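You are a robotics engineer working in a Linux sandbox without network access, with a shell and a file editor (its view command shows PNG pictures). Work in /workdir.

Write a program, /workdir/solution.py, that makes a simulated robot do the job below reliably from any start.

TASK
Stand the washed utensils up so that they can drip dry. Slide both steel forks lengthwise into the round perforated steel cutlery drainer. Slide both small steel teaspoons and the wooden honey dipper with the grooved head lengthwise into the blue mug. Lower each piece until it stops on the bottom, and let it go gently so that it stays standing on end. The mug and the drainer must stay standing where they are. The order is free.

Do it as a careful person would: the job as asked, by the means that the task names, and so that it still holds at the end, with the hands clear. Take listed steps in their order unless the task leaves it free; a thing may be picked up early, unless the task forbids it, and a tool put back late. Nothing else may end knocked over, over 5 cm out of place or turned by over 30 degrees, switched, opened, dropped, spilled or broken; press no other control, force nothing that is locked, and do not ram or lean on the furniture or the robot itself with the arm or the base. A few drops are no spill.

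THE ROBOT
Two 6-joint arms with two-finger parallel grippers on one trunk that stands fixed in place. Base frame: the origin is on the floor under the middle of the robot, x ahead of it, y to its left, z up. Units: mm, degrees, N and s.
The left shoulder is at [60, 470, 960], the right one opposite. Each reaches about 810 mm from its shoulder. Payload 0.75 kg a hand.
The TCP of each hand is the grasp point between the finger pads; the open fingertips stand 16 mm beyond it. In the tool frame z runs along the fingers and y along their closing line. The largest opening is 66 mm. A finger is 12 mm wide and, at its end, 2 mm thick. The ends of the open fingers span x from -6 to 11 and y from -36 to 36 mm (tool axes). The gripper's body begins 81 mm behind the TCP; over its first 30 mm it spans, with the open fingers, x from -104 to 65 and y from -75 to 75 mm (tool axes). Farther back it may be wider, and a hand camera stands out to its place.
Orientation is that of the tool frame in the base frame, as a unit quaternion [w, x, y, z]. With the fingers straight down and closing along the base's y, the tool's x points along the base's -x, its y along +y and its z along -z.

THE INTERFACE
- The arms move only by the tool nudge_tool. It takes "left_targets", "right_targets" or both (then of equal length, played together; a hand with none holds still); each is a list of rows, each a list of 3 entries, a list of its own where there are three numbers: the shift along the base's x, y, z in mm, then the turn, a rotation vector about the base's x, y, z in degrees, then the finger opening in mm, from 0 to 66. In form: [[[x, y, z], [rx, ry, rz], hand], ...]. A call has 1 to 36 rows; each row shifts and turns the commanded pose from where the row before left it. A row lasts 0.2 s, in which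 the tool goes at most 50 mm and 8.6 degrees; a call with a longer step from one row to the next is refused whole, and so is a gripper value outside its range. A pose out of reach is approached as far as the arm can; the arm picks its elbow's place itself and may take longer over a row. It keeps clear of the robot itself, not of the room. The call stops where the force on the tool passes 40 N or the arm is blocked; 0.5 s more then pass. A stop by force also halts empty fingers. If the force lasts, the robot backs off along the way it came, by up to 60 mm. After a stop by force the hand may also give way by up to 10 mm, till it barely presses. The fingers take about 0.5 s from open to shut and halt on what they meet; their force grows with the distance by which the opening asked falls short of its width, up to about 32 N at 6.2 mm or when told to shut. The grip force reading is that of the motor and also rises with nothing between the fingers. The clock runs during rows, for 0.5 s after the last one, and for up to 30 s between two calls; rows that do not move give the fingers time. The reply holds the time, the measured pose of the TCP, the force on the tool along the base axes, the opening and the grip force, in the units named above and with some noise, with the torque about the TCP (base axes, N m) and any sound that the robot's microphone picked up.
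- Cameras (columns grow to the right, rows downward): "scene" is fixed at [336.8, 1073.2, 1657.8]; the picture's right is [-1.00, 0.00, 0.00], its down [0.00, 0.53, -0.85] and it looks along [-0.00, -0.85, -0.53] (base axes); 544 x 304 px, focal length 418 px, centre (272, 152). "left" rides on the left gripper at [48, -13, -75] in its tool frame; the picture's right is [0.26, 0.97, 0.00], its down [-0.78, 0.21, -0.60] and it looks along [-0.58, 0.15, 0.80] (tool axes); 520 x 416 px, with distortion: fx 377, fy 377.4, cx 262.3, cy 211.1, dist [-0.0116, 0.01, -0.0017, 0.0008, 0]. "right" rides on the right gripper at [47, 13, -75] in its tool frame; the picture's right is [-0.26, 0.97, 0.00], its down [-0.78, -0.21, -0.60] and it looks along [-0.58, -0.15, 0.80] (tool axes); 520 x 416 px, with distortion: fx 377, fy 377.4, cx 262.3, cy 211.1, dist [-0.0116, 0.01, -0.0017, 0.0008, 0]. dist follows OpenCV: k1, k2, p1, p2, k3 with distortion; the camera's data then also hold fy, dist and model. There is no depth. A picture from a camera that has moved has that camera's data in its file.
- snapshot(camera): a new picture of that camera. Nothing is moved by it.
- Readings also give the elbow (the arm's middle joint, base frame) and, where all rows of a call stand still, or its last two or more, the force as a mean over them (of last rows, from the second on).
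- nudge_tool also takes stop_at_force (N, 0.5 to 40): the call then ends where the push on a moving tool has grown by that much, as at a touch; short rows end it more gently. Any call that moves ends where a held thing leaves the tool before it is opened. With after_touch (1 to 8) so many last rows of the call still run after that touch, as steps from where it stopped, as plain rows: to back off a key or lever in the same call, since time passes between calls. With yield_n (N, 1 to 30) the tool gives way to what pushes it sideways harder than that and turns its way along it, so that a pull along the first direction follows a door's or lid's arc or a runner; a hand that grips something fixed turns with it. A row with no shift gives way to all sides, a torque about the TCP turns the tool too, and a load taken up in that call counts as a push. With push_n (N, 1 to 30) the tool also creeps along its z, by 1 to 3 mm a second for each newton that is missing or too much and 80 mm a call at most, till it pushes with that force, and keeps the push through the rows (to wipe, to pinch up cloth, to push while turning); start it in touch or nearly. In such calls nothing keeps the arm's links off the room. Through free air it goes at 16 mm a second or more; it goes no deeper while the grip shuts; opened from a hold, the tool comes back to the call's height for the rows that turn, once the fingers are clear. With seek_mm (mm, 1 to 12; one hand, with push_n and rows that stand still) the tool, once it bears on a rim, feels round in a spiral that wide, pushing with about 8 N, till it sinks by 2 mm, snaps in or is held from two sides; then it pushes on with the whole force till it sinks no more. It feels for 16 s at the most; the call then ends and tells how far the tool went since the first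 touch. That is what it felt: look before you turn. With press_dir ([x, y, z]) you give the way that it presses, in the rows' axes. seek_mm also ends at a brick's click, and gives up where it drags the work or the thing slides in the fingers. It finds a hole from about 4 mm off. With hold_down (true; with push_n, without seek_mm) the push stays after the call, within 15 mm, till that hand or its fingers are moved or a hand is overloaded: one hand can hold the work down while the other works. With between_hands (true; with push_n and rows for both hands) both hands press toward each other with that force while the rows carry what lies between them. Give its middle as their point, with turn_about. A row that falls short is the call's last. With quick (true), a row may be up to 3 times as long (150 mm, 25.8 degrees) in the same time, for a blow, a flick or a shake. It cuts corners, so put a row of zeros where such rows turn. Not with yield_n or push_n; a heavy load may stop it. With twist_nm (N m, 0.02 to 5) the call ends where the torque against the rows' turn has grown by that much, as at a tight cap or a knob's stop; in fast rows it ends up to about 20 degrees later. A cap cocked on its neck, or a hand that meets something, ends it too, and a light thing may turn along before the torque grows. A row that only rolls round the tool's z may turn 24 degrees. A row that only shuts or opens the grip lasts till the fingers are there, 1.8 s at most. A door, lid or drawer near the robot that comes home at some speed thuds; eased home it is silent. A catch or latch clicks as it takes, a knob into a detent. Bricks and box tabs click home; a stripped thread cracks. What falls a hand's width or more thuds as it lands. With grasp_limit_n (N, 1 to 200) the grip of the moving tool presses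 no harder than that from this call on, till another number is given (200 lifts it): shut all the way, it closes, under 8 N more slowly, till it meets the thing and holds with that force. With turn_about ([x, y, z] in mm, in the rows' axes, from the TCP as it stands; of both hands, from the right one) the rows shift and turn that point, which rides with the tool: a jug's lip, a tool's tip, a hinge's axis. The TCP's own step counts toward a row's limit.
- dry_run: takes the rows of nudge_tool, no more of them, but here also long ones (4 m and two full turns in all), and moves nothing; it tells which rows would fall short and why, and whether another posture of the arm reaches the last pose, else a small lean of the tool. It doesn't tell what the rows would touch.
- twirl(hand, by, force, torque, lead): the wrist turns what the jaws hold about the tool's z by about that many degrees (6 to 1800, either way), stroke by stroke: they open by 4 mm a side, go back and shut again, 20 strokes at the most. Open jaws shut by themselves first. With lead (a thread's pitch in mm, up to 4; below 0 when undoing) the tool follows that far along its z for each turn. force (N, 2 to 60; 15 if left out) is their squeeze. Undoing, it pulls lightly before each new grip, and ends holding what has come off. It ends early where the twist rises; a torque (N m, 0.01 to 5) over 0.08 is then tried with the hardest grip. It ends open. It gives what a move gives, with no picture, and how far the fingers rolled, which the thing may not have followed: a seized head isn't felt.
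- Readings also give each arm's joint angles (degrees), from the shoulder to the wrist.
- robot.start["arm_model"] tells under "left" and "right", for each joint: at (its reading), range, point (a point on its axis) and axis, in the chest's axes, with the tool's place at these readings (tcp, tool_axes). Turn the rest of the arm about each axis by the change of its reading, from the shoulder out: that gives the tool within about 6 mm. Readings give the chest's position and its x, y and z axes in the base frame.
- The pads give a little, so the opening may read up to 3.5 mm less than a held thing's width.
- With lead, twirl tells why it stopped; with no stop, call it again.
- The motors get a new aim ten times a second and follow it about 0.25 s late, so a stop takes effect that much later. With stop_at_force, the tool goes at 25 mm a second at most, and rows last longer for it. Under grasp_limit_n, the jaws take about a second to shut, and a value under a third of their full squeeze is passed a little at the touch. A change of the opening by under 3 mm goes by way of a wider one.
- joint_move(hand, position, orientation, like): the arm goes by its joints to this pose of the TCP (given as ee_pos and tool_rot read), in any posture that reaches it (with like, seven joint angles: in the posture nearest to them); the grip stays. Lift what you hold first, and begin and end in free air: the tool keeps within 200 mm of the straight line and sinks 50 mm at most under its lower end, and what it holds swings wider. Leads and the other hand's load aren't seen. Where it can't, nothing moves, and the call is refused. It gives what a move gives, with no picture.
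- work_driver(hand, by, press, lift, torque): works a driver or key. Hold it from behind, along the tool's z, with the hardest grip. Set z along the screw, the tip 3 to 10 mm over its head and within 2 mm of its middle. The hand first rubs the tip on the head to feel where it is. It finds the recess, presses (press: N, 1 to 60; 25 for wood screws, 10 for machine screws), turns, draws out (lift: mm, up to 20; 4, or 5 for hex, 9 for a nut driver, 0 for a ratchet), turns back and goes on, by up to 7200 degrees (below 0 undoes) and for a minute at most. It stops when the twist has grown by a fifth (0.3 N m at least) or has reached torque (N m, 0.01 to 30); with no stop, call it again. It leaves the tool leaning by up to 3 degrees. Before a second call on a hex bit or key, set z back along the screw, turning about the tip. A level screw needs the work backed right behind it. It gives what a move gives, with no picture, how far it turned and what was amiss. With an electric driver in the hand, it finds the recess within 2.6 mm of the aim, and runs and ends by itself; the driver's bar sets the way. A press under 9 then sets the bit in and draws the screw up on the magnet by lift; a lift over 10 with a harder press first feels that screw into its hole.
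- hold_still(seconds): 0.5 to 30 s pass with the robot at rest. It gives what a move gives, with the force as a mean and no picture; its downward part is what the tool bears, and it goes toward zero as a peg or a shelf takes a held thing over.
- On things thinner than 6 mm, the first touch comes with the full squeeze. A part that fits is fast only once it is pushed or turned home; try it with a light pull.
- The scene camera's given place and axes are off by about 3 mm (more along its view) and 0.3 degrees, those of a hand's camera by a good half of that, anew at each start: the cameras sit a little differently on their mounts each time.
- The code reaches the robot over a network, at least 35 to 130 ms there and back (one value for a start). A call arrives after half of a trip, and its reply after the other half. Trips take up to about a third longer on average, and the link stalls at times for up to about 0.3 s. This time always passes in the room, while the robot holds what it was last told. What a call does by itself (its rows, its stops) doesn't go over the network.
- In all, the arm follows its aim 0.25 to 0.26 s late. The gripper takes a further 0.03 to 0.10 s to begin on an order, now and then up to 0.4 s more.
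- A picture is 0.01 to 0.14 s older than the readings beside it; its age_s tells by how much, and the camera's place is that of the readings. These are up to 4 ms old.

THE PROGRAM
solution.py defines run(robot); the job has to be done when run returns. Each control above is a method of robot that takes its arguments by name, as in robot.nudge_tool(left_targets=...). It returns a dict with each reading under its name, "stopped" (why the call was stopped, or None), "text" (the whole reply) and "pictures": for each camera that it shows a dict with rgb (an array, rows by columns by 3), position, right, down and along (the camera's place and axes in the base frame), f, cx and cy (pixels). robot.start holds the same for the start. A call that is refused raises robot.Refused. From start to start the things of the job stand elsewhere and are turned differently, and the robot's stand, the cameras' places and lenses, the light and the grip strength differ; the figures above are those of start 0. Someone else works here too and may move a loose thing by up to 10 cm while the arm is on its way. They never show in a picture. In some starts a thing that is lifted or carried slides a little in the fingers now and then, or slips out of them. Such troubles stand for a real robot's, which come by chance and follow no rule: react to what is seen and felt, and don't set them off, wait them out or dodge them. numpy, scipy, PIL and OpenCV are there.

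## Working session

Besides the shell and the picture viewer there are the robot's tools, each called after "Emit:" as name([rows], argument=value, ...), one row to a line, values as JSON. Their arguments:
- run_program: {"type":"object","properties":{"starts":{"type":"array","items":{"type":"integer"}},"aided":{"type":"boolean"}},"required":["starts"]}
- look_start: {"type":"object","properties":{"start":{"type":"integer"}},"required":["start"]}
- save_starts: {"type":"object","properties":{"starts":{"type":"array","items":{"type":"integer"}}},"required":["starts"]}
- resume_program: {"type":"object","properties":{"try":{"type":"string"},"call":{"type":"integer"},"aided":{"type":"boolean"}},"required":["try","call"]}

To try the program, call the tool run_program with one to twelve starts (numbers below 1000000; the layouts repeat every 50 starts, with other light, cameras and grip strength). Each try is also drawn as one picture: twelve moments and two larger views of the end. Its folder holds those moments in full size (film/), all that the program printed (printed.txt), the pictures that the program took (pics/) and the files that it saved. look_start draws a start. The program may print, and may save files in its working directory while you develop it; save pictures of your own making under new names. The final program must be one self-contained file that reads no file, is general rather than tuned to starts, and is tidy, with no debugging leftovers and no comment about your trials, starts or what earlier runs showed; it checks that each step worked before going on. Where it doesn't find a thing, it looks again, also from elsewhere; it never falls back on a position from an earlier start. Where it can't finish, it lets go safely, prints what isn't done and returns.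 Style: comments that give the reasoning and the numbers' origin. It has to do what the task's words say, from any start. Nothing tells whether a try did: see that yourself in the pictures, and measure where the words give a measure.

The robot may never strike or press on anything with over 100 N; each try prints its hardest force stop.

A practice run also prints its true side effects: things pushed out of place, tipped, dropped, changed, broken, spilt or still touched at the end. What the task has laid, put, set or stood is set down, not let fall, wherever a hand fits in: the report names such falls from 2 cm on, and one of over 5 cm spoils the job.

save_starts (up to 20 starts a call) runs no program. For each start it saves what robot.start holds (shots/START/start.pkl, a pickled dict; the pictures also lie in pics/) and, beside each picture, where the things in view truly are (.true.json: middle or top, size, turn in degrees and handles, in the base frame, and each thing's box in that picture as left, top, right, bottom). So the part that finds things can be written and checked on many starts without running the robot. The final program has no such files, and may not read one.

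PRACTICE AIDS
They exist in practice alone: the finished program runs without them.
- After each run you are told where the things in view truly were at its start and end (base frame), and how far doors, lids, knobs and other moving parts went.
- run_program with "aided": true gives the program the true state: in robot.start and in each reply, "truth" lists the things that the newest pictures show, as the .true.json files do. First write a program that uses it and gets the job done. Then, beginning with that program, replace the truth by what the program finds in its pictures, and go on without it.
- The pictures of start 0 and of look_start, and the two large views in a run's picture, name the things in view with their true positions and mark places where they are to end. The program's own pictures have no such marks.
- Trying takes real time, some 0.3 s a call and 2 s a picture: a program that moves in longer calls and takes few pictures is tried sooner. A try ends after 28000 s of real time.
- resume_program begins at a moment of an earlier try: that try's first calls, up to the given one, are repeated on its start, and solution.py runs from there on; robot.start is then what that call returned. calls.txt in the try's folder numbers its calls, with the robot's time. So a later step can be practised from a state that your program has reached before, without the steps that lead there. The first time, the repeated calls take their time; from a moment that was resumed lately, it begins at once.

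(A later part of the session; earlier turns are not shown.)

```bash
cd /workdir && cat src/60_job.py
```

```text
# ---------------------------------------------------------------- the job

# A sweep of each camera over its half of the worktop, 200 mm or more above it and short of the
# rack. The wrist turns widely so that all joint offsets show. Rows: x, y, z, heading, tilt, roll.
SURVEY = {
    "right": [(290, -250, 1130, 0, -12, 0), (300, -310, 1120, 50, -8, 0),
              (330, -330, 1100, 90, -12, 0), (350, -260, 1150, -45, -15, 0),
              (370, -250, 1180, -90, -25, 8), (480, -320, 1180, -120, -40, 5),
              (520, -290, 1230, -130, -55, 5), (410, -240, 1210, -115, -60, 10),
              (320, -110, 1200, -105, -50, 15)],
    "left": [(270, 230, 1130, 0, -12, 0), (270, 260, 1120, -50, -10, 0),
             (300, 280, 1100, -90, -15, 0), (290, 220, 1150, 45, -15, 0),
             (300, 220, 1180, 90, -25, -18), (300, 150, 1180, 105, -40, -18),
             (300, 50, 1200, 105, -50, -15), (300, 60, 1220, 100, -45, -35),
             (300, 0, 1220, 100, -60, -20)]}
PARKED = {"right": (300, -400, 1170, -100, -30, 0), "left": (300, 350, 1170, 100, -30, 0)}
# A sweep that has to be repeated is shifted, up or back, for other glints and hidden spots.
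SWEEP_SHIFTS = ((0, 0, 0), (-30, -40, 20), (-30, 40, 30))


def listed(row):
    return Pose(row[:3], hand_axes(*row[3:]))


class Job:
    """The steps of the job, and what is known about the things."""

    ATTEMPTS = 16  # five pieces, and eleven more tries for those that were moved or slipped
    SEEN = 0.2  # score from which a piece counts as seen standing; clutter stays under it

    def __init__(self, robot):
        self.right, self.left = self.arms = [Arm(robot, "right"), Arm(robot, "left")]
        self.drainer = Vessel("drainer", 57, 135, 132, ["fork", "fork"])
        self.mug = Vessel("mug", 38, 95, 90, ["teaspoon", "teaspoon", "honey dipper"])
        self.vessels = [self.drainer, self.mug]
        self.room = None
        self.lying = []  # what looked like a piece when the worktop was last searched
        self.tried = []  # each arm that went for a piece, with the piece as it lay
        self.redone = set()  # a vessel and a count: that piece was once put back over a doubt

    # -- getting about

    def other(self, arm):
        return self.left if arm is self.right else self.right

    def travel(self, arm, goal):
        arm.follow(self.room.route(arm, goal))

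    def park(self, arm):
        parked = listed(PARKED[arm.side])
        if np.linalg.norm(arm.tool.at - parked.at) > 40:
            self.travel(arm, parked)

    # -- looking

    def sweep(self, arm, shift):
        """Views from the survey poses; once the room is known, from those that are clear."""
        views = []
        arm.opening = arm.WIDE
        for row in SURVEY[arm.side]:
            pose = listed(row).shifted(shift)
            if self.room is None:
                path = arm.line(arm.tool, pose)
            else:
                path = self.room.clearance(arm, pose, arm.WIDE) > 10 and self.room.route(arm, pose)
            if path:
                arm.follow(path)
                views.append(arm.look())
        return views

    def survey(self):
        """Calibrates both arms, and finds the vessels, the rack and the pieces."""
        views = []
        self.left.move(Pose([250, 350, 1150], hand_axes(0)))  # out of the right hand's way
        for shift in SWEEP_SHIFTS:
            for arm in self.arms:
                views += self.sweep(arm, shift)
                arm.move(listed(PARKED[arm.side]))
                arm.wood = wood_warmth([view for view in views if view.arm is arm])
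            agreeing = Calibration(self.arms, views).solve()
            note("calibration", agreeing, self.right.errors, self.left.errors)
            # The rack hides the drainer from the left camera.
            self.drainer.rim = self.drainer.find([view for view in views if view.arm is self.right])
            self.mug.rim = self.mug.find(views)
            # Of some 3000 patches of grain, nearly all agree after a good calibration.
            if agreeing > 500 and all(vessel.rim is not None for vessel in self.vessels):
                plan = Plan(views, self.vessels)
                if plan.rack is not None:
                    break
        else:
            raise Setback("the worktop, the rack, the mug and the drainer were not all made out")
        self.mug.find_handle(views)
        self.room, self.lying = Room(self.arms, self.vessels, plan), plan.pieces(SHAPES)
        note("found", [(piece.shape.name, round(piece.score, 2), piece.middle) for piece in self.lying])

    def search(self, shift):
        """Finds the pieces on the worktop anew."""
        views = []
        for arm in self.arms:
            self.park(self.other(arm))
            views += self.sweep(arm, shift)
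        self.lying = Plan(views, self.vessels).pieces(SHAPES + FALLEN) if views else []
        note("found", [(piece.shape.name, round(piece.score, 2), piece.middle) for piece in self.lying])

    def views_of(self, arm, points, distances, fault, count):
        """Up to so many views of the points, from directions as far apart as is handy."""
        directions = []
        arm.opening = arm.WIDE

        def fault_or_same(offset):
            return fault(offset) + sum(8 * math.exp(-3 * np.linalg.norm(unit(offset) - direction))
                                       for direction in directions)

        for _ in range(count):
            outlooks = self.room.outlooks(arm, points, distances, fault_or_same)
            routes = (self.room.route(arm, pose) for pose in itertools.islice(outlooks, 8))
            path = next(filter(None, routes), None)
            if path:
                arm.follow(path)
                view = arm.look()
                directions.append(unit(view.camera().at - points.mean(axis=0)))
                note("looked", arm.side, view.camera().at - points.mean(axis=0), self.room.hidden(arm, view.camera(), points))
                yield view

    def inspect(self, arm, vessel):
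        """Looks into a vessel from three places, for its rim and for how the pieces stand."""
        self.park(self.other(arm))
        points = vessel.rim + np.vstack([vessel.ring[::6], 1.4 * vessel.ring[::6] + 50 * UP])
        views = list(self.views_of(arm, points, 2 * vessel.radius + np.array([90, 130]),
                                   lambda offset: 12 * np.linalg.norm(unit(offset)[:2]), 3))
        rim = vessel.find(views)
        if rim is None:
            raise Setback(f"the {vessel.name} is not to be seen from above")
        vessel.rim, vessel.seen_by = rim, arm
        vessel.find_contents(views)
        if vessel is self.mug:
            vessel.find_handle(views)
        note("inspected", vessel.name, vessel.rim, vessel.handle, [(piece.shape.name, round(piece.score, 2), piece.middle) for piece in vessel.contents])

    def watch(self, arm, vessel):
        """Measures how the piece hangs and where the rim is under it. Gives how far its head has
        drifted along the fingers since it was gripped, or None if it was not seen.

        Shut fingers blind the hand's own camera, so the other hand looks. The piece is moved a
        little between two pictures from each place, which tells it from what is behind it."""
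        watcher, start = self.other(arm), arm.tool
        stops = [arm.aim.shifted(10 * UP - 20 * level(bearing(start.axes[:, 2]))), arm.aim]
        points = np.vstack([start.out(arm.held.spine[10::5]), vessel.rim + vessel.ring[::12]])

        def fault(offset):  # a swing shows along the closing line, and the rim from above
            sight = unit(offset)
            return 4 * (1 - abs(sight @ start.axes[:, 1])) + ((sight[2] - 0.4) / 0.2) ** 2

        pairs, tools = [], [start]
        for before, stop in zip(self.views_of(watcher, points, (260, 330, 420), fault, 2), stops):
            arm.move(stop, step=8)
            pairs.append([before, watcher.look()])
            tools.append(arm.tool)
        self.park(watcher)
        rim = vessel.find(sum(pairs, []))
        if rim is not None and np.linalg.norm((rim - vessel.rim)[:2]) > 10:  # it has been moved
            vessel.rim = np.append(rim[:2], vessel.rim[2])
            if vessel is self.mug:
                vessel.find_handle(sum(pairs, []))
        held, aside = fit_hanging(list(vessel.changes(pairs, tools)), arm.held, start)
        note("watched", len(pairs), aside, held.score, held.spine[-1] - arm.held.spine[-1])
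        if held.score < 0.1:  # a piece scores over 0.2
            return None
        drift = (held.spine - arm.held.spine)[-1, 2] + aside @ start.axes[:, 2]
        arm.held, vessel.rim = held, vessel.rim - aside
        return drift

    # -- handling

    def pick(self, arm, piece, grasp):
        """Comes down on a lying piece, correcting by two close looks, and grips it."""
        shape = piece.shape
        arm.opening = PICK_OPENING
        self.travel(arm, approach(grasp, HOVER))
        for height in (22, 11):
            seen = fit_lying([arm.look()], shape, piece.pose.out([shape.length / 2, 0, 0]),
                             bearing(piece.pose.axes[:, 0]), known=True)
            note("refit", seen.score, seen.pose.at - piece.pose.at)
            if seen.score < 0.2:  # a piece scores over 0.3, bare wood about 0.1
                raise Setback(f"the {shape.name} is no longer where it was seen")
            piece, grasp = seen, seen.pose @ piece.pose.inverse() @ grasp
            arm.move(approach(grasp, height), step=10)
        held, slope = piece.moved(grasp.inverse()), abs(grasp.axes[2, 1])
        width = 2 * shape.section(shape.stations[np.abs(held.spine[:, 0]).argmin()])[0]
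        arm.sink(grasp, 20)
        # An open finger may stand on the sink's rim, and that of a rolled hand rises as it shuts.
        # Either would make the pinch too shallow, so the hand is pressed down again on the way.
        for opening in (width + 12, width + 4):
            drop = slope * (arm.opening - opening) / 2
            arm.set_fingers(opening)
            arm.press(drop + 6)
            arm.ease(3)
            note("tap", drop, arm.tool.at - grasp.at)
        arm.set_fingers(0)
        note("gap", arm.gap, width)
        if not arm.SHUT < arm.gap < width + 4:
            raise Setback(f"the fingers shut to {arm.gap:.0f} mm on a handle of {width:.0f} mm")
        arm.held, arm.trail = held, [arm.tool]

    def lay(self, arm, pose):
        """Sets the held piece down flat, with the hand at that pose, and gives it as it lies."""
        arm.trail = [pose]
        arm.move(pose.shifted(11 * UP), step=6)
        arm.sink(pose, 10)
        piece, arm.held = arm.held.moved(pose), None
        arm.set_fingers(PICK_OPENING)
        arm.move(pose.shifted(HOVER * UP), step=12)
        return piece

    def take(self, arm, piece, vessel):
        """Grips a piece by its handle's end and raises it. If that end is hemmed in, the piece
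        is first gripped farther along and laid where there is room."""
        shape = piece.shape
        self.room.mind(self.lying)
        grasp = self.room.grasp(arm, piece, shape.grips, limit=3.0)
        if grasp is None:
            middle = self.room.grasp(arm, piece, shape.middles)
            if middle:
                self.pick(arm, piece, middle)
                start, spot = arm.tool, self.room.spot(arm)
                for pose in (start, spot):
                    arm.move(pose.shifted(HOP * UP), step=10)
                piece = self.lay(arm, spot)
            grasp = self.room.grasp(arm, piece, shape.grips)
        if grasp is None:
            raise Setback(f"there is no room for the {arm.side} hand at the {shape.name}")
        self.pick(arm, piece, grasp)
        ways = []
        for flank in (-1, 1):
            cost = 30 * self.room.stance(arm, vessel, flank)[1]
            path, toll = self.room.raising(arm, flank) if cost < math.inf else (None, 0)
            ways.append((cost + toll, path))
        path, gap = min(ways, key=lambda way: way[0])[1], arm.gap
        arm.trail += path or []
        arm.follow(path)
        if arm.gap < gap - 3:  # it would hang by the very edge of the pads
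            raise Setback(f"the {shape.name} has rolled over in the fingers")

    def poise(self, arm, vessel, swings, blocked):
        """Brings the held piece over the place where it is to stand, and gives that stance."""
        stance, _ = self.room.stance(arm, vessel, arm.model.flank(arm.tool), swings, blocked)
        if stance is None:
            raise Setback(f"there is no room for the {arm.side} hand at the {vessel.name}")
        self.travel(arm, stance.shifted((vessel.depth + ENTRY) * UP))
        return stance

    def lower(self, arm, vessel, stance):
        """Lowers the held piece till it stops, and gives its height over the bottom. The steps are
        shortest where the head passes the rim, since each takes out what the last was off by."""
        for height in [*vessel.depth + np.array([40, 22, 8, -4, -20]), 45, 25, 12]:
            arm.move(stance.shifted(height * UP), step=6)
            note("down", height, arm.tool.out(arm.held.spine[-1]) - arm.aim.out(arm.held.spine[-1]))
            if height < vessel.depth + 20 and arm.tool.at[2] - arm.aim.at[2] > 7:
                return arm.tool.at[2] - stance.at[2]
        # The bottom is known within 5 mm. A weak pinch gives way before the touch is felt, so the
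        # hand goes no more than 8 mm past it.
        return arm.sink(stance, 8)

    def place(self, arm, vessel):
        """Stands the held piece on the vessel's bottom. If it is stopped higher up, it is drawn
        out and tried at another spot."""
        swings, blocked = False, []
        for _ in range(5):
            self.poise(arm, vessel, swings, blocked)
            held, rim = arm.held, vessel.rim
            drift = self.watch(arm, vessel)
            # A sound grip seems to drift by up to 10 mm. After more, the piece hangs by the very
            # ends of the fingers; if these point upward, the bottom would push it out of them.
            doubtful = drift is None or (drift > 11 and arm.tool.axes[2, 2] > 0)
            if doubtful and (vessel, len(vessel.contents)) not in self.redone:
                self.redone.add((vessel, len(vessel.contents)))  # the next time, go by feel
                raise Setback(f"the {held.shape.name} is not seen to be held as it was gripped")
            swung = arm.held.pose.axes[:, 0] @ held.pose.axes[:, 0] < math.cos(math.radians(10))
            swings = swings or swung
            if swung or np.linalg.norm(vessel.rim - rim) > 15:
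                continue
            stance = self.poise(arm, vessel, swings, blocked)
            if self.lower(arm, vessel, stance) < 8 + 3 * len(blocked):
                break
            note("BLOCKED")
            blocked.append(stance.out(arm.held.spine[-1]) - vessel.rim)
            arm.move(stance.shifted((vessel.depth + ENTRY) * UP), step=10)
        else:
            raise Setback(f"the {arm.held.shape.name} did not get to the {vessel.name}'s bottom")
        vessel.contents.append(arm.held.moved(arm.tool.shifted(-vessel.rim)))
        arm.held = None
        for opening in (arm.gap + 4, RELEASE_OPENING):  # it settles while the fingers guide it
            arm.set_fingers(opening)
        arm.move(drawn_back(arm.tool), step=8)

    def withdraw(self, arm):
        """Straight up: out of a vessel, or off a piece on the worktop."""
        rise = COUNTER + 190 - arm.held.moved(arm.tool).spine[-1, 2] if arm.held else 0
        rise = max(rise, COUNTER + FINGERTIP + HOVER - arm.tool.at[2])
        steps = (arm.tool.shifted(height * UP) for height in np.arange(0, max(1, rise), 10))
        arm.follow(list(itertools.takewhile(lambda pose: arm.model.room(pose) > 0, steps)))

    def put_back(self, arm):
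        """Lays the held piece down again, by the way that it was raised."""
        spine = arm.held.spine
        offs = [np.abs(pose.out(spine) - arm.tool.out(spine)).max() for pose in arm.trail]
        if min(offs) < 25:  # it is still on that way
            del arm.trail[np.argmin(offs) + 1:]
        else:
            self.withdraw(arm)
            self.travel(arm, arm.trail[-1].shifted(10 * UP))
        arm.follow([pose.shifted(10 * UP) for pose in reversed(arm.trail)])
        self.lay(arm, arm.trail[0])

    def recover(self, arm, vessel):
        """Empties the hand safely after a setback, and looks where things now are."""
        vessel.seen_by, lost = None, None
        if arm.held and arm.gap >= arm.SHUT:
            self.put_back(arm)
        else:
            lost, arm.held = arm.held and arm.held.moved(arm.tool.shifted(-vessel.rim)), None
            arm.set_fingers(max(arm.gap, RELEASE_OPENING))
            self.withdraw(arm)
        if lost and np.linalg.norm(lost.spine[-1, :2]) < vessel.radius + 30:  # it may have gone in
            vessel.contents.append(lost)
            self.inspect(arm, vessel)
            self.strike_off(lost.shape.name)
        self.search(SWEEP_SHIFTS[0])

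    def let_go(self, arm):
        """The last resort: lowers what is held until it bears on something, and opens."""
        held, arm.held, arm.aim = arm.held, None, arm.tool
        if held and arm.gap >= arm.SHUT:
            arm.sink(arm.tool.shifted((COUNTER - held.moved(arm.tool).lowest()) * UP), 5)
            arm.set_fingers(RELEASE_OPENING)
            arm.move(drawn_back(arm.tool), step=8)

    # -- keeping count

    def missing(self, least=-math.inf):
        """What is not in its vessel, counting only the pieces with at least that score."""
        return [(name, vessel) for vessel in self.vessels for name in (
            Counter(vessel.wanted) - Counter(piece.shape.name for piece in vessel.contents
                                             if piece.score >= least)).elements()]

    def strike_off(self, name):
        """No longer counts a piece of that name that was not seen standing, if there is one."""
        for vessel in self.vessels:
            unseen = [piece for piece in vessel.contents
                      if piece.shape.name == name and piece.score < self.SEEN]
            if unseen:
                vessel.contents.remove(min(unseen, key=lambda piece: piece.score))

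    def choose(self):
        """The next arm, piece and vessel, or None. The forks go first, which makes room round the
        dipper; a place that was tried before waits, and is given up after four tries."""
        choices = []
        for (order, (name, vessel)), piece, arm in itertools.product(
                enumerate(self.missing()), self.lying, self.arms):
            tries = [by for by, other in self.tried if piece.overlaps(other)]
            reach = np.linalg.norm(piece.middle - arm.model.shoulder)
            # Clutter scores up to 0.24, but where a piece has been a fainter find counts too.
            likely = piece.shape.name == name and (piece.score > 0.24 or tries) and len(tries) < 4
            # With its fingers down a hand gets about 600 mm out; the left can't pass the rack.
            if likely and reach < 620 and (arm is self.right or vessel is self.mug):
                cost = 10 * len(tries) + 0.2 * tries.count(arm) + order - piece.score + reach / 1000
                choices.append((cost, (arm, piece, vessel)))
        return min(choices, key=lambda choice: choice[0], default=(0, None))[1]

    def next_step(self):
        """Like choose, but searches the worktop again if there is nothing to choose from. A piece
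        that was not plainly seen standing is searched for too, once, in case it fell out."""
        for shift in SWEEP_SHIFTS:
            if self.choose() or not self.missing(self.SEEN):
                break
            self.search(shift)
            for name in {piece.shape.name for piece in self.lying if piece.score > 0.33}:
                self.strike_off(name)
            if not self.missing():
                break
        return self.choose()

    def report(self):
        missing = self.missing()
        for name, vessel in missing:
            print(f"Not done: a {name} was not seen standing in the {vessel.name}.")
        for name, vessel in Counter(self.missing(self.SEEN)) - Counter(missing):
            print(f"A {name} was set down in the {vessel.name}, but does not show plainly there.")
        if not missing:
            print("All five pieces were stood up.")

    def attempt(self, arm, piece, vessel):
        self.tried.append((arm, piece))
        self.lying.remove(piece)
        note("=====", piece.shape.name, arm.side, piece.middle, piece.score)
        self.park(self.other(arm))
        if vessel.seen_by is not arm:
            self.inspect(arm, vessel)
        self.take(arm, piece, vessel)
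        self.place(arm, vessel)
        self.inspect(arm, vessel)

    def work(self):
        self.survey()
        steps = iter(partial(persist, self.next_step), None)
        for arm, piece, vessel in itertools.islice(steps, self.ATTEMPTS):
            try:
                self.attempt(arm, piece, vessel)
            except Setback as setback:
                note("SETBACK", setback, arm.gap)
                print(f"Setback: {setback}.")
                try:
                    persist(self.recover, arm, vessel)
                except Setback:
                    self.let_go(arm)
                    self.recover(arm, vessel)
        for arm in self.arms:
            persist(self.park, arm)


def persist(step, *arguments):
    """Gives a step three tries; the last setback is passed on."""
    for _ in range(2):
        try:
            return step(*arguments)
        except Setback as setback:
            print(f"Setback: {setback}.")
    return step(*arguments)


def run(robot):
    job = Job(robot)
    try:
        job.work()
    except Exception as trouble:  # whatever ends the work, the hands have to be emptied safely
        _tb.print_exc()  # DEV
        print(f"Giving up: {trouble}.")
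        for arm, step in itertools.product(job.arms, (job.let_go, job.park)):
            with contextlib.suppress(Setback):
                persist(step, arm)
    job.report()
```

```bash
cd /workdir && cat src/40_arm.py src/50_room.py
```

```text
# ---------------------------------------------------------------- moving one arm

class Setback(Exception):
    """A step did not work out; the message says what was seen or felt."""


def hand_axes(heading, tilt=0.0, roll=0.0):
    """Fingers down with the camera looking toward heading, then tipped that way and rolled."""
    return turn("z", heading) @ turn("x", roll) @ turn("y", 180 - tilt)


def approach(grasp, height):
    """The hand so high over a grasp. Till the last 11 mm a rolled hand comes along its slant,
    which keeps the piece in sight between the fingers."""
    closing = grasp.axes[:, 1]
    return grasp.shifted(height * UP - max(0, height - 11) * closing[2] * closing)


def drawn_back(pose):
    """The hand once its open fingers are off the handle of a standing piece."""
    return pose.shifted(-40 * pose.axes[:, 2] + 15 * UP)


class Arm:
    """One arm, moved in calibrated poses."""

    # How far each joint trails its command through friction, in degrees: half the gap between
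    # its readings when it comes to the same command from either side.
    FRICTION = np.array([0.15, 0.95, 0.43, 0.18, 0.23, 0.2])
    WIDE = 66.0
    SHUT = 0.8  # empty fingers read 0, and a handle pinched across its thickness 1.7 mm

    def __init__(self, robot, side):
        self.robot, self.side, self.model = robot, side, Kinematics(side, robot.start)
        self.errors = np.zeros(12)  # see Calibration
        self.wood = 0.0  # the worktop's warmth in this camera
        self.opening = self.WIDE
        self.held = None  # the piece in the fingers, in tool axes
        self.trail = []  # the poses by which it was raised from the worktop
        self.lead = np.zeros(6)  # the part of FRICTION that the command is now ahead by
        self.read(robot.start)
        self.aim = self.tool
        self.lens = View(robot.start["pictures"][side], self)  # tells what open fingers hide

    def read(self, reply):
        w, x, y, z = reply[self.side + "_tool_rot"]
        self.reading = Pose(reply[self.side + "_ee_pos"],
                            Rotation.from_quat([x, y, z, w]).as_matrix())
        self.gap, self.force = reply[self.side + "_finger_gap"], reply[self.side + "_contact_force"]
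        self.body = self.balls(self.tool, self.gap)

    @property
    def tool(self):
        return self.model.pose(self.model.joints(self.reading) + self.errors[:6])

    def line(self, start, goal, step=30.0):
        """Poses along a straight line. The hand turns as it would if all joints moved evenly,
        which keeps the wrist from passing through its stops."""
        first, last = self.model.joints(start), self.model.joints(goal)
        count = int(max(np.linalg.norm(goal.at - start.at) / step, np.abs(last - first).max() / 7))
        return [Pose(start.at + (goal.at - start.at) * share,
                     self.model.pose(first + (last - first) * share).axes)
                for share in np.linspace(0, 1, count + 2)[1:]]

    def follow(self, poses, onward=False):
        """Moves through the poses. Rows count from where the hand is read to be, which takes out
        its sag; with onward they count from the last aim, so that a touch shows as a lag."""
        if poses is None:
            raise Setback(f"the {self.side} arm has no clear way to go")
        joints = self.model.joints(self.aim if onward else self.tool) - self.errors[:6]
        last, rows = self.model.pose(joints + self.lead), []
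        for self.aim in poses:
            step = self.model.joints(self.aim) - self.errors[:6] - joints
            joints = joints + step
            # Each joint is led by its friction in the way it goes, fully from a step of 0.1 on.
            self.lead = self.FRICTION * np.clip(self.lead / self.FRICTION + step / 0.1, -1, 1)
            command = self.model.pose(joints + self.lead)
            shift, twist = command.at - last.at, to_rotvec(command.axes @ last.axes.T)
            # A row may go 50 mm and 8.6 degrees at the most.
            parts = int(max(np.linalg.norm(shift) / 49, np.linalg.norm(twist) / 8.5)) + 1
            rows += [[(shift / parts).tolist(), (twist / parts).tolist(), self.opening]] * parts
            last = command
        self.send(rows + self.still(1))

    def still(self, count):
        return [[[0, 0, 0], [0, 0, 0], self.opening]] * count

    def send(self, rows):
        """Plays rows, 36 to a call. A refusal, a stop or a lost piece is a setback."""
        for first in range(0, len(rows), 36):
            try:
                reply = self.robot.nudge_tool(**{self.side + "_targets": rows[first:first + 36]})
            except self.robot.Refused as refusal:
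                raise Setback(f"a move of the {self.side} arm was refused: {refusal}") from None
            self.read(reply)
            if reply["stopped"]:
                self.aim = self.tool
                raise Setback(f"the {self.side} arm was stopped: {reply['stopped']}")
            if self.held and self.gap < self.SHUT:
                raise Setback(f"the {self.held.shape.name} has slipped out of the fingers")

    def move(self, goal, step=30.0, onward=False):
        self.follow(self.line(self.aim if onward else self.tool, goal, step), onward)

    def set_fingers(self, opening):
        self.opening = min(float(opening), self.WIDE)
        self.send(self.still(3))

    def look(self):
        return View(self.robot.snapshot(camera=self.side)["pictures"][self.side], self)

    def sink(self, goal, beyond):
        """Feels down from just over the goal, at most `beyond` mm past it, and gives the height
        over the goal at which the hand stopped. Joint friction, up to 9 N on the way down, drowns
        a light touch in the force reading, so that is told by the hand lagging behind its steps."""
        heights, lags = [self.tool.at[2] - goal.at[2]], []
        while heights[-1] > -beyond and sum(lags) < 12:
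            self.move(self.aim.shifted(-2.5 * UP), onward=True)
            heights.append(self.tool.at[2] - goal.at[2])
            lags.append(2.5 + heights[-1] - heights[-2])
            # A joint that reverses can stick for two steps, so an early touch has to last three.
            stalled = sum(lags[-2:]) > 3.8 and (heights[-1] < 5 or sum(lags[-3:]) > 6.3)
            if stalled or self.force[2] > 18:
                break
        note("sink", np.array(heights), self.tool.at - goal.at, sum(lags))
        self.ease(max(0, sum(lags[-3:])))
        return heights[-1]

    def press(self, depth):
        """Lowers the command alone, wherever the hand is."""
        self.send([[[0, 0, -float(depth)], [0, 0, 0], self.opening]] + self.still(2))

    def ease(self, lag):
        """Stops pressing, since fingers that shut under load jam, yet lifts nothing: takes back the
        lag, and then up to 4.5 mm of the friction's play till the force reads next to nothing."""
        for rise in (lag, 1.5, 1.5, 1.5):
            self.press(-rise)
            if self.force[2] < 3:
                break

    def balls(self, pose, opening):
        """Spheres (x, y, z, radius) round the hand and forearm at a pose."""
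        fingers = np.add([(1, -3, 10, 6), (0, -2, -6, 11), (-11, 7, -28, 11), (11, 7, -28, 11),
                          (-16, 12, -55, 15), (16, 12, -55, 15)], [0, opening / 2, 0, 0])
        half = np.vstack([fingers, (-9, 62, -93, 17), (9, 62, -93, 17), (0, 28, -95, 24)])  # rail
        hand = np.vstack([half, half * [1, -1, 1, 1],
                          (45, 0, -97, 27), (-45, 0, -108, 30), (-85, 0, -106, 28),  # camera mounts
                          (0, 0, -145, 42), (0, 0, -200, 42)])  # motor and wrist
        wrist = pose.out([0, 0, -self.model.HAND])
        q = self.model.joints(pose)
        toward_elbow = -(turn("z", self.model.sign * q[0]) @ turn("y", q[1] + q[2]))[:, 2]
        forearm = wrist + np.outer([60, 120, 180, 240, 300], toward_elbow)
        return np.column_stack([np.vstack([pose.out(hand[:, :3]), forearm]),
                                np.append(hand[:, 3], np.full(5, 38))])


# ---------------------------------------------------------------- planning

class Room:
    """What stands on the worktop, and hand poses and routes that keep clear of it."""

    RACK_TOP = COUNTER + 400  # the rack with plates standing in its upper tier
    # Boxes round the kitchen's fittings, as measured from the worktop's front left corner.
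    FITTINGS = np.array([[(205, 20, 0), (900, 900, 1500)],  # the door frame and its wall
                         [(265, -2000, 550), (900, 20, 1500)],  # the wall cupboards
                         [(360, -500, 0), (900, -400, 260)],  # the pot of cooking utensils
                         [(425, -620, 0), (900, -500, 220)],  # the wire caddy
                         [(370, -1100, 0), (900, -940, 550)]])  # the tap

    def __init__(self, arms, vessels, plan):
        self.arms, self.vessels = arms, vessels
        self.from_rack, self.rack_front = plan.distances(plan.rack), plan.points[plan.rack, 0].min()
        self.off_worktop = plan.distances(plan.morph(plan.bare, cv2.MORPH_CLOSE, 150))
        self.fittings = self.FITTINGS + plan.corner()
        self.mind([])

    def mind(self, pieces):
        """Takes these as the pieces that lie about, but for the doubtful finds."""
        self.taken = np.vstack([piece.balls()[:, :3] for piece in pieces if piece.score > 0.26]
                               + [np.zeros(3)])

    def from_pieces(self, points):
        return cdist(points, self.taken).min()

    def from_fittings(self, points):
        nearest = np.clip(points, self.fittings[:, :1], self.fittings[:, 1:])
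        return np.linalg.norm(points - nearest, axis=-1).min(axis=0)

    def from_other(self, arm, points):
        """Each point's distance from the other arm."""
        body = next(other.body for other in self.arms if other is not arm)
        return (cdist(points, body[:, :3]) - body[:, 3]).min(axis=1)

    def clearance(self, arm, pose, opening, loaded=True):
        """Least distance of the arm and its load from anything; only the fingers and the load,
        whose spheres are the small ones, may touch the worktop and what lies on it."""
        balls = arm.balls(pose, opening)
        if loaded and arm.held:
            balls = np.vstack([balls, arm.held.moved(pose).balls()])
        at, radius = balls[:, :3], balls[:, 3]
        # The lying pieces are some 20 mm high, and the folded cloth beside the rack some 15 mm.
        cover = np.maximum(20 * (cdist(at[:, :2], self.taken[::4, :2]).min(axis=1) < 30),
                           15 * (at[:, 0] > self.rack_front + 20))
        gaps = [np.maximum(self.from_rack(at), at[:, 2] - self.RACK_TOP) - radius,
                self.from_fittings(at) - radius,
                (at[:, 2] - COUNTER - cover - radius)[radius > 16]]
        gaps += [vessel.distance(at) - radius for vessel in self.vessels]
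        gaps.append(self.from_other(arm, at) - radius - 25)  # either arm may sag by 10 mm or more
        return min(gap.min() for gap in gaps)

    def toll(self, arm, path, limit, floor=12.0):
        """What a path costs in length and risk; infinite if it is barred or costs over limit.
        A load stays `floor` mm over the worktop. It may come as near to things as its ends are."""
        opening, ends = arm.gap if arm.held else arm.opening, (arm.tool, path[-1])
        room = min(4.0, *(arm.model.room(end) - 1 for end in ends))
        # Steps are 7 degrees or so; a joint that jumps by 25 is flipping over.
        if any(arm.model.room(pose) < room for pose in path) or np.abs(np.diff(
                [arm.model.joints(pose) for pose in [arm.tool] + path], axis=0)).max() > 25:
            return math.inf
        need, cost = min(12.0, *(self.clearance(arm, end, opening) - 3 for end in ends)), len(path)
        if arm.held:
            floor = min(floor, *(arm.held.moved(end).lowest() - COUNTER - 3 for end in ends))
        for pose in path:
            clearance = self.clearance(arm, pose, opening)
            cost += (max(0, 30 - clearance) / 7) ** 2
            if arm.held:
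                # A piece that slips out must land where it can be picked up again.
                load = arm.held.moved(pose)
                cost += np.clip(self.off_worktop(load.middle) + 90, 0, 120) / 8
                cost += math.inf if load.spine[:, 2].min() < COUNTER + floor else 0
            if clearance < need or cost >= limit:
                return math.inf
        return cost

    def route(self, arm, goal):
        """The cheapest of some detours, upward and along x, that is clear; or None."""
        start = arm.tool
        paths = [arm.line(start, goal)]
        turns = [start.axes, paths[0][len(paths[0]) // 2].axes, goal.axes]
        if not arm.held:  # pointing away from the shoulder, the hand can change its flank
            outward = bearing((start.at + goal.at) / 2 - arm.model.shoulder)
            turns.insert(2, hand_axes(outward + 180, -57))
        for rise, back, pair in itertools.product(
                (-60, 0, 60, 130), (0, -50, 50, 130),
                itertools.combinations_with_replacement(turns, 2)):
            height = max(start.at[2], goal.at[2]) + rise
            stops = [start] + [Pose([end.at[0] - back, end.at[1], max(height, end.at[2])], axes)
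                               for end, axes in zip((start, goal), pair)] + [goal]
            if min(map(arm.model.room, stops[1:3])) > min(3, arm.model.room(start) - 1):
                paths.append(sum(map(arm.line, stops, stops[1:]), []))
        best, least = None, math.inf
        for path in sorted(paths, key=len):
            cost = self.toll(arm, path, least) if len(path) < least else math.inf
            if cost < least:
                best, least = path, cost
        return best

    def grasp(self, arm, piece, grips, limit=math.inf):
        """The hand at one of those places along a piece; None if none costs less than limit.

        Upright fingers bear along the handle and hold it rigidly; tipped ones pinch it at a
        corner, so the hand leans only as far as its body needs to clear its neighbours."""
        best, least = None, limit
        for x, tilt, roll in itertools.product(grips, (0, -5, 5, -10), range(-24, 25, 4)):
            # Any roll raises one fingertip, which then barely catches the edge of a flat handle.
            wide, _, high = piece.shape.section(x)
            raised = (2 * wide + 2) * math.sin(math.radians(roll)) / high
            cost = ((tilt / 4) ** 2 + (4 * raised) ** 2 + 4 * piece.shape.flatness * (roll != 0)
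                    + ((x - grips[0]) / (0.4 * grips[0])) ** 2)
            way = [approach(piece.hand(x, tilt, roll), height) for height in (0, HOVER)]
            if cost >= least or min(map(arm.model.room, way)) < 5:
                continue
            clearance = min(self.clearance(arm, step, PICK_OPENING) for step in way)
            closing = way[0].out(np.linspace([0, -16, FINGERTIP], [0, 16, FINGERTIP], 5))
            cost += (max(0, 14 - clearance) / 3) ** 2 + max(0, 12 - self.from_pieces(closing))
            if clearance > 4 and cost < least:
                best, least = way[0], cost
                told = (x, tilt, roll, clearance, cost)  # DEV
        note("grasp", piece.shape.name, *(told if best else ["none"]))
        return best

    def spot(self, arm):
        """The nearest hand pose that has the held piece on open worktop, its handle's end free."""
        start = arm.tool
        best, least = start, math.inf
        for yaw, shift in itertools.product((0, -30, 30, -60, 60, -90, 90), disc(140, 15)):
            pose = Pose(start.at + shift, turn("z", yaw) @ start.axes)
            piece = arm.held.moved(pose)
            # The weight acts short of the last fifth, so only that may reach past an edge.
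            overhang = self.off_worktop(piece.spine)
            most, body = overhang.max(), overhang[:40].max()
            cost = (np.linalg.norm(shift) / 40 + abs(yaw) / 20
                    + (max(0, 30 - self.from_pieces(piece.spine)) / 6) ** 2
                    + max(0, most + 10) / 5 + (max(0, body + 35) / 10) ** 2)
            if body > -15 or cost >= least:
                continue
            hand = piece.hand(piece.shape.grips[0])
            way = arm.line(start.shifted(HOP * UP), pose.shifted(HOP * UP)) + [pose]
            cost += (max(0, 22 - self.clearance(arm, hand, PICK_OPENING, loaded=False)) / 4) ** 2
            if (cost < least and min(map(arm.model.room, way + [hand])) > 6
                    and min(self.clearance(arm, step, PICK_OPENING) for step in way) > 4):
                best, least = pose, cost
        note("spot", best.at - start.at, to_rotvec(best.axes @ start.axes.T)[2], least)
        return best

    def raising(self, arm, flank):
        """A path that stands the held piece up like a ladder, its head just over the worktop and
        off the other pieces, and turns it until the hand is on that flank; then its cost.

        A piece picked off the worktop is pinched by the last 3 mm of the fingers. Held level, its
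        weight can swing it down or draw it out of them; held upright, it can only slide along."""
        start, held, lying = arm.tool, arm.held, arm.held.moved(arm.tool)
        along, floor = level(bearing(lying.pose.axes[:, 0])), lying.lowest()

        def pose(share, yaw, roll, delay, drag):
            rise = share ** delay
            axes = (turn("z", share * yaw) @ from_rotvec(rise * 88 * np.cross(UP, along))
                    @ from_rotvec(rise * roll * along) @ start.axes)
            piece = held.moved(Pose(start.at, axes))
            shift = lying.spine[-1] + share * drag - piece.spine[-1]
            shift[2] = floor + 2 + 38 * rise ** 5 - piece.lowest()  # 40 mm clears the other pieces
            return Pose(start.at + shift, axes)

        ways = []
        for drag in [share * (lying.spine[0] - lying.spine[-1]) + [inward, 0, 0]
                     for share in (0, 0.5, 1) for inward in (0, -50, 50, 90)]:
            track = lying.spine[-1] + np.outer(np.linspace(0, 0.9, 12), drag)
            risk = (2 * max(0, 22 - self.from_pieces(track)) + np.linalg.norm(drag) / 20
                    + max(0, self.off_worktop(track[-1]) + 90) / 2)
            for yaw, roll in itertools.product(range(-260, 261, 20), (0, -40, 40)):
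                end = pose(1, yaw, roll, 1, drag)
                if (arm.model.flank(end) == flank and arm.model.room(end) > 10
                        and self.clearance(arm, end, arm.gap) > 15):
                    ways += [(risk + abs(roll) / 10, 14 + abs(yaw) // 10, (yaw, roll, delay, drag))
                             for delay in (1, 2)]
        best, least = None, math.inf
        for risk, count, way in sorted(ways, key=lambda entry: entry[0] + entry[1]):
            if risk + count < least and arm.model.room(pose(0.5, *way)) > 4:
                path = [pose(share, *way) for share in np.linspace(0, 1, count + 1)[1:]]
                risk += sum(2 * max(0, 12 - self.from_pieces(held.moved(step).balls()[:, :3]))
                            for step in path)
                cost = risk + self.toll(arm, path, least - risk, -math.inf)
                if cost < least:
                    best, least = path, cost
                    told = way  # DEV
        note("raising", flank, *(told + (least,) if best else ["none"]))
        return best, least

    def hidden(self, arm, camera, points):
        """The share of the points that the fingers, the rack or the other arm hide."""
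        rays = np.linspace(camera.at, points, 20)
        seen = arm.lens.sample(arm.lens.free, arm.lens.pixels(points[None], camera))[0]
        seen *= self.from_rack(rays).min(axis=0) > 0
        seen *= self.from_other(arm, rays.reshape(-1, 3)).reshape(len(rays), -1).min(axis=0) > 0
        return 1 - seen.mean()

    def outlooks(self, arm, points, distances, fault):
        """Hand poses from which the camera has the points well in view, the best first.

        fault(offset) tells how badly a camera at that offset from their middle would do."""
        here, eye, middle = arm.model.joints(arm.tool), arm.lens.eye(), points.mean(axis=0)
        # Rays through the part of the picture that lies between the open fingers.
        spots, poses = np.array([(0, 0, 1), (0, -0.2, 1), (-0.2, -0.1, 1), (0.2, -0.1, 1)]), []
        for turns in itertools.product(range(0, 360, 15), range(-20, -111, -15), (0, -25, 25)):
            axes = hand_axes(*turns)
            for distance, spot in itertools.product(distances, spots):
                pose = Pose(middle - axes @ eye.out(distance * spot), axes)
                cost = fault(pose.out(eye.at) - middle) + distance / 150
                if cost < 12 and arm.model.room(pose) > 8:
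                    cost += (12 * self.hidden(arm, pose @ eye, points)
                             + np.linalg.norm(arm.model.joints(pose) - here) / 150)
                    poses.append((cost, pose))
        return (pose for cost, pose in sorted(poses, key=lambda entry: entry[0])
                if cost < 18 and self.clearance(arm, pose, arm.WIDE) > 25)

    def stance(self, arm, vessel, flank, swings=False, blocked=()):
        """Of the ways to stand the held piece, the best that the hand can come down to and draw
        back from: its pose, or None, and its cost."""
        here, best, least = arm.tool.axes, None, math.inf
        ways = ways_to_stand(arm, vessel, flank, swings, blocked)
        for cost, pose in sorted(ways, key=lambda entry: entry[0]):
            if cost >= least:
                break
            way = [pose.shifted(height * UP) for height in (0, 30, 60, vessel.depth + ENTRY)]
            way.append(drawn_back(pose))
            room = min(map(arm.model.room, way))
            if room < 6 or self.clearance(arm, pose, RELEASE_OPENING, loaded=False) < 1:
                continue
            clearance = min(self.clearance(arm, step, RELEASE_OPENING, loaded=False)
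                            for step in way)
            cost += ((max(0, 14 - clearance) / 5) ** 2.5 + (max(0, 20 - room) / 12) ** 2
                     + (np.linalg.norm(to_rotvec(pose.axes @ here.T)) / 100) ** 0.5)
            if clearance > 1 and cost < least:
                best, least = pose, cost
                said = pose.told + (clearance, room)  # DEV
        note("stance", flank, *(said + (least,) if best else ["none"]))
        return best, least


def ways_to_stand(arm, vessel, flank, swings, blocked):
    """Yields the hand poses on that flank that have the held piece as it may stand, with costs.

    The head is on the bottom and the handle just short of the rim, if possible flat against it,
    so the piece neither falls nor rolls when let go. The straight way down to there is clear of
    the wall and of the pieces already standing. A piece that swings in the pinch can be made to
    lean only sideways. The head keeps away from the blocked places."""
    held = arm.held
    tip, balls = held.spine[-1], held.balls()
    in_hand = frame(unit(held.spine[0] - tip), -held.pose.axes[:, 2])
    # One sphere far away stands in for the contents of an empty vessel.
    others = np.vstack([piece.balls() for piece in vessel.contents] + [[500, 0, 0, 0]])
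    blocked = np.reshape(blocked, (-1, 3))[:, :2]
    # A handle that bore on the rim would tip the light drainer, so 5 degrees are left to spare.
    spare = vessel.depth / 12
    berth = vessel.inside / 2 - 10  # the gap between pieces that there is room for: 8 or 17 mm
    for heading, aside, lean in itertools.product(
            range(-132, 133, 12), (90, 270) if swings else range(0, 360, 30),
            (9, 12, 15, 19, 23, 28)):
        toward = heading + aside
        axes = from_rotvec(lean * level(toward + 90)) @ frame(UP, level(heading)) @ in_hand.T
        central = Pose(vessel.rim - vessel.depth * UP - axes @ tip, axes)
        if arm.model.room(central) < 0 or arm.model.flank(central) != flank:
            continue
        body = central.out(balls[:, :3]) - vessel.rim
        run = body[np.abs(body[:, 2]).argmin()] @ level(toward)
        # Coming down, each part passes everything that is above its final place.
        over = np.maximum(body[:, None, 2] - others[:, 2], 0)
        # Leant edgewise, a flat handle rolls on the rim, and a fork spins on its outer tine and
        # topples the other way, the more readily the less it leans.
        edgewise, tines = abs(level(aside)[1]), held.shape.rows[-1, 1]
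        drawback = 2 * held.shape.flatness * edgewise + (5 * tines * edgewise ** 2 / lean) ** 2
        if not vessel.contents:  # the side toward the shoulder is kept free for the next piece
            drawback += 3 * max(0, level(toward) @ unit(arm.model.shoulder - vessel.rim))
        for askew in (0, -8, 8, -16, 16):
            foot = (vessel.inside - spare) * level(toward + askew) - run * level(toward)
            flat = body[:, :2] + foot[:2]
            wall = vessel.inside - np.linalg.norm(flat, axis=1) - balls[:, 3]
            wall = wall[body[:, 2] < 30 - vessel.depth].min()
            apart = np.min(np.hypot(cdist(flat, others[:, :2]), over) - others[:, 3] - balls[:, 3:])
            # A foot half a head's width from the middle leaves room for the next one, yet leans
            # too much to be jolted over. Behind the middle, it leans so much that it slides.
            out = foot @ level(toward)
            cost = (drawback + (askew / 14) ** 2
                    + ((out - 14) / 12) ** 2 + (max(0, -2 - out) / 2) ** 2
                    + (max(0, 8 - wall) / 2) ** 2  # twice what the head's place may be off by
                    + 4 * max(0, 1 - apart / berth) ** 2
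                    + np.maximum(0, 12 - np.linalg.norm(blocked - foot[:2], axis=1)).sum())
            pose = central.shifted(foot); pose.told = (heading, aside, askew, lean, foot, wall, apart); yield cost, pose; continue  # DEV
            yield cost, central.shifted(foot)
```

```bash
cd /workdir && cat dev/hook.py; cat dev/rp.py; cat dev/ed.py; ls runs/034_start140/pics/*.png | xargs -n1 basename | tr '\n' ' '; cat runs/034_start140/pics/128_left.json; echo; awk '{printf "%s:%s%s ", $1,$2,substr($4,1,1)}' runs/034_start140/calls.txt; ls -ld --time-style=full-iso runs/034*
```

```text
# ---- dev hook
import pickle as _pk, traceback as _tb
np.set_printoptions(precision=1,suppress=True,linewidth=200)
_LOG=[]
_NF=open('notes.txt','w')
def note(*a): print(f'[{len(_LOG)-1}]',*[round(float(x),2) if isinstance(x,(float,np.floating)) else x for x in a],file=_NF,flush=True)
def _slim(d):
    d=dict(d);d['pictures']={k:{**p,'rgb':cv2.imencode('.png',np.ascontiguousarray(p['rgb']))[1]} for k,p in d.get('pictures',{}).items()};return d
class _Rec:
    def __init__(s,r): s._r=r;s.start=r.start;s.Refused=r.Refused;_LOG.append(('start',{},_slim(r.start)))
    def __getattr__(s,n):
        def f(**k):
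            d=getattr(s._r,n)(**k);_LOG.append((n,k,_slim(d)));return d
        return f
_run=run
def run(robot):
    try: _run(_Rec(robot))
    finally: _pk.dump(_LOG,open('log.pkl','wb'))
"logs of dev builds: L=log('010_start0'); arms,views=rebuild(run) gives {index:View} with the run's calibration"
from off import *
import off,re,os
def rundir(r): return sorted(glob.glob(f'/workdir/runs/{r}'.replace(':','_start')))[-1]
def log(r):
    L=pickle.load(open(rundir(r)+'/log.pkl','rb'))
    for n,k,d in L:
        for p in d['pictures'].values(): p['rgb']=cv2.imdecode(p['rgb'],1)
    return L
def rebuild(r):
    L=log(r);A={h:FakeArm(h) for h in('right','left')};V={}
    for i,(n,k,d) in enumerate(L):
        if n=='snapshot':
            if k['camera'] in A: v=V[i]=View(d['pictures'][k['camera']],A[k['camera']]);v.truth=d.get('truth');v.i=i
        else:
            for a in A.values(): a.read(d)
    S=list(V.values())[:sum(map(len,SURVEY.values()))];f=rundir(r)+'/err2.pkl'
    for h in A: A[h].wood=wood_warmth([v for v in S if v.arm is A[h]])
    if not os.path.exists(f):
        Calibration(list(A.values()),S).solve();pickle.dump({h:A[h].errors for h in A},open(f,'wb'))
    for h,e in pickle.load(open(f,'rb')).items(): A[h].errors=e
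    return A,V
def draw(v,im,P,c=(0,255,0),closed=True): cv2.polylines(im,[np.int32(np.clip(v.pixels(P),-9e3,9e3)*8)],closed,c,1,cv2.LINE_AA,3)
def drawp(v,im,p,c=(0,255,0)): draw(v,im,p.shape.outline(p.pose.at[None],p.pose.axes[None],v.camera().at)[0],c)
def bgr(v): return v.rgb[...,::-1].copy()
if __name__=='__main__':
    L=log(sys.argv[1]);I=[]
    for a in sys.argv[4:]:
        a=[int(x) for x in a.split('-')];I+=[i for i in range(a[0],min(len(L),a[-1]+1)) if L[i][0]=='snapshot']
    sheet([list(L[i][2]['pictures'].values())[0]['rgb'][...,::-1] for i in I],'/workdir/v/a.png',int(sys.argv[2]),float(sys.argv[3]),I)
def sub(f,a,b):
    f='/workdir/src/'+f;s=open(f).read();assert s.count(a)==1,(f,a[:60],s.count(a));open(f,'w').write(s.replace(a,b))
def between(f,a,b,new):
    f='/workdir/src/'+f;s=open(f).read();i=s.index(a);j=s.index(b,i) if b else len(s);open(f,'w').write(s[:i]+new+s[j:])
000_left.png 000_right.png 000_scene.png 003_right.png 006_right.png 008_right.png 011_right.png 013_right.png 015_right.png 018_right.png 020_right.png 022_right.png 026_left.png 028_left.png 031_left.png 033_left.png 036_left.png 038_left.png 040_left.png 042_left.png 045_left.png 049_right.png 051_right.png 054_right.png 056_right.png 089_right.png 091_right.png 093_right.png 096_right.png 098_right.png 100_right.png 102_right.png 105_right.png 107_right.png 111_left.png 113_left.png 115_left.png 118_left.png 120_left.png 122_left.png 124_left.png 126_left.png 128_left.png {"position": [279.1, 33.9, 1296.4], "right": [-0.9399, -0.3096, -0.1442], "down": [-0.2265, 0.8808, -0.4159], "along": [0.2558, -0.3582, -0.8979], "f": 377.0, "cx": 262.3, "cy": 211.1, "fy": 377.4, "dist": [-0.0116, 0.01, -0.0017, 0.0008, 0], "model": "radial", "age_s": 0.027}
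1:3.0n 2:4.4n 3:4.4s 4:7.0n 5:7.1s 6:9.1n 7:9.2s 8:14.0n 9:14.1s 10:16.2n 11:16.3s 12:18.1n 13:18.2s 14:19.6n 15:19.7s 16:21.5n 17:21.6s 18:23.6n 19:23.6s 20:26.5n 21:28.3n 22:28.4s 23:30.8n 24:30.9s 25:32.9n 26:32.9s 27:37.7n 28:37.8s 29:40.0n 30:40.2s 31:41.8n 32:41.9s 33:43.5n 34:43.5s 35:44.9n 36:45.0s 37:46.6n 38:46.7s 39:49.9n 40:80.2n 41:80.3s 42:82.2n 43:82.3s 44:89.5n 45:89.6s 46:91.2n 47:91.3s 48:92.5n 49:93.5n 50:94.5n 51:95.4n 52:96.4n 53:97.4n 54:98.4n 55:99.7n 56:100.9n 57:102.1n 58:103.5n 59:104.7n 60:105.8n 61:107.0n 62:108.2n 63:109.6n 64:110.8n 65:112.0n 66:113.2n 67:114.3n 68:115.5n 69:117.1n 70:127.8n 71:129.7n 72:130.6n 73:136.8n 74:136.8s 75:139.5n 76:139.6s 77:141.7n 78:141.8s 79:146.7n 80:146.8s 81:149.0n 82:149.1s 83:151.0n 84:151.1s 85:152.6n 86:152.7s 87:154.6n 88:154.7s 89:156.9n 90:157.0s 91:159.9n 92:164.5n 93:164.5s 94:167.0n 95:167.1s 96:169.2n 97:169.3s 98:174.2n 99:174.3s 100:176.6n 101:176.7s 102:178.2n 103:178.3s 104:180.0n 105:180.0s 106:181.6n 107:181.6s 108:183.3n 109:183.4s drwxr-xr-x 4 agent agent 4096 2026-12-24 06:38:17.596423851 +0000 runs/034_start129
drwxr-xr-x 4 agent agent 4096 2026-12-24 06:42:51.580435408 +0000 runs/034_start130
drwxr-xr-x 4 agent agent 4096 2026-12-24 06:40:09.784428583 +0000 runs/034_start134
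drwxr-xr-x 4 agent agent 4096 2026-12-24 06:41:28.920431921 +0000 runs/034_start135
drwxr-xr-x 4 agent agent 4096 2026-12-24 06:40:02.828428290 +0000 runs/034_start136
drwxr-xr-x 4 agent agent 4096 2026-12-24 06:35:12.616416049 +0000 runs/034_start137
drwxr-xr-x 4 agent agent 4096 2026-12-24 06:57:46.644473160 +0000 runs/034_start138
drwxr-xr-x 4 agent agent 4096 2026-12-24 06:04:31.136338379 +0000 runs/034_start140
drwxr-xr-x 4 agent agent 4096 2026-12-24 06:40:42.844429978 +0000 runs/034_start141
drwxr-xr-x 4 agent agent 4096 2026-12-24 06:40:04.656428367 +0000 runs/034_start142
```

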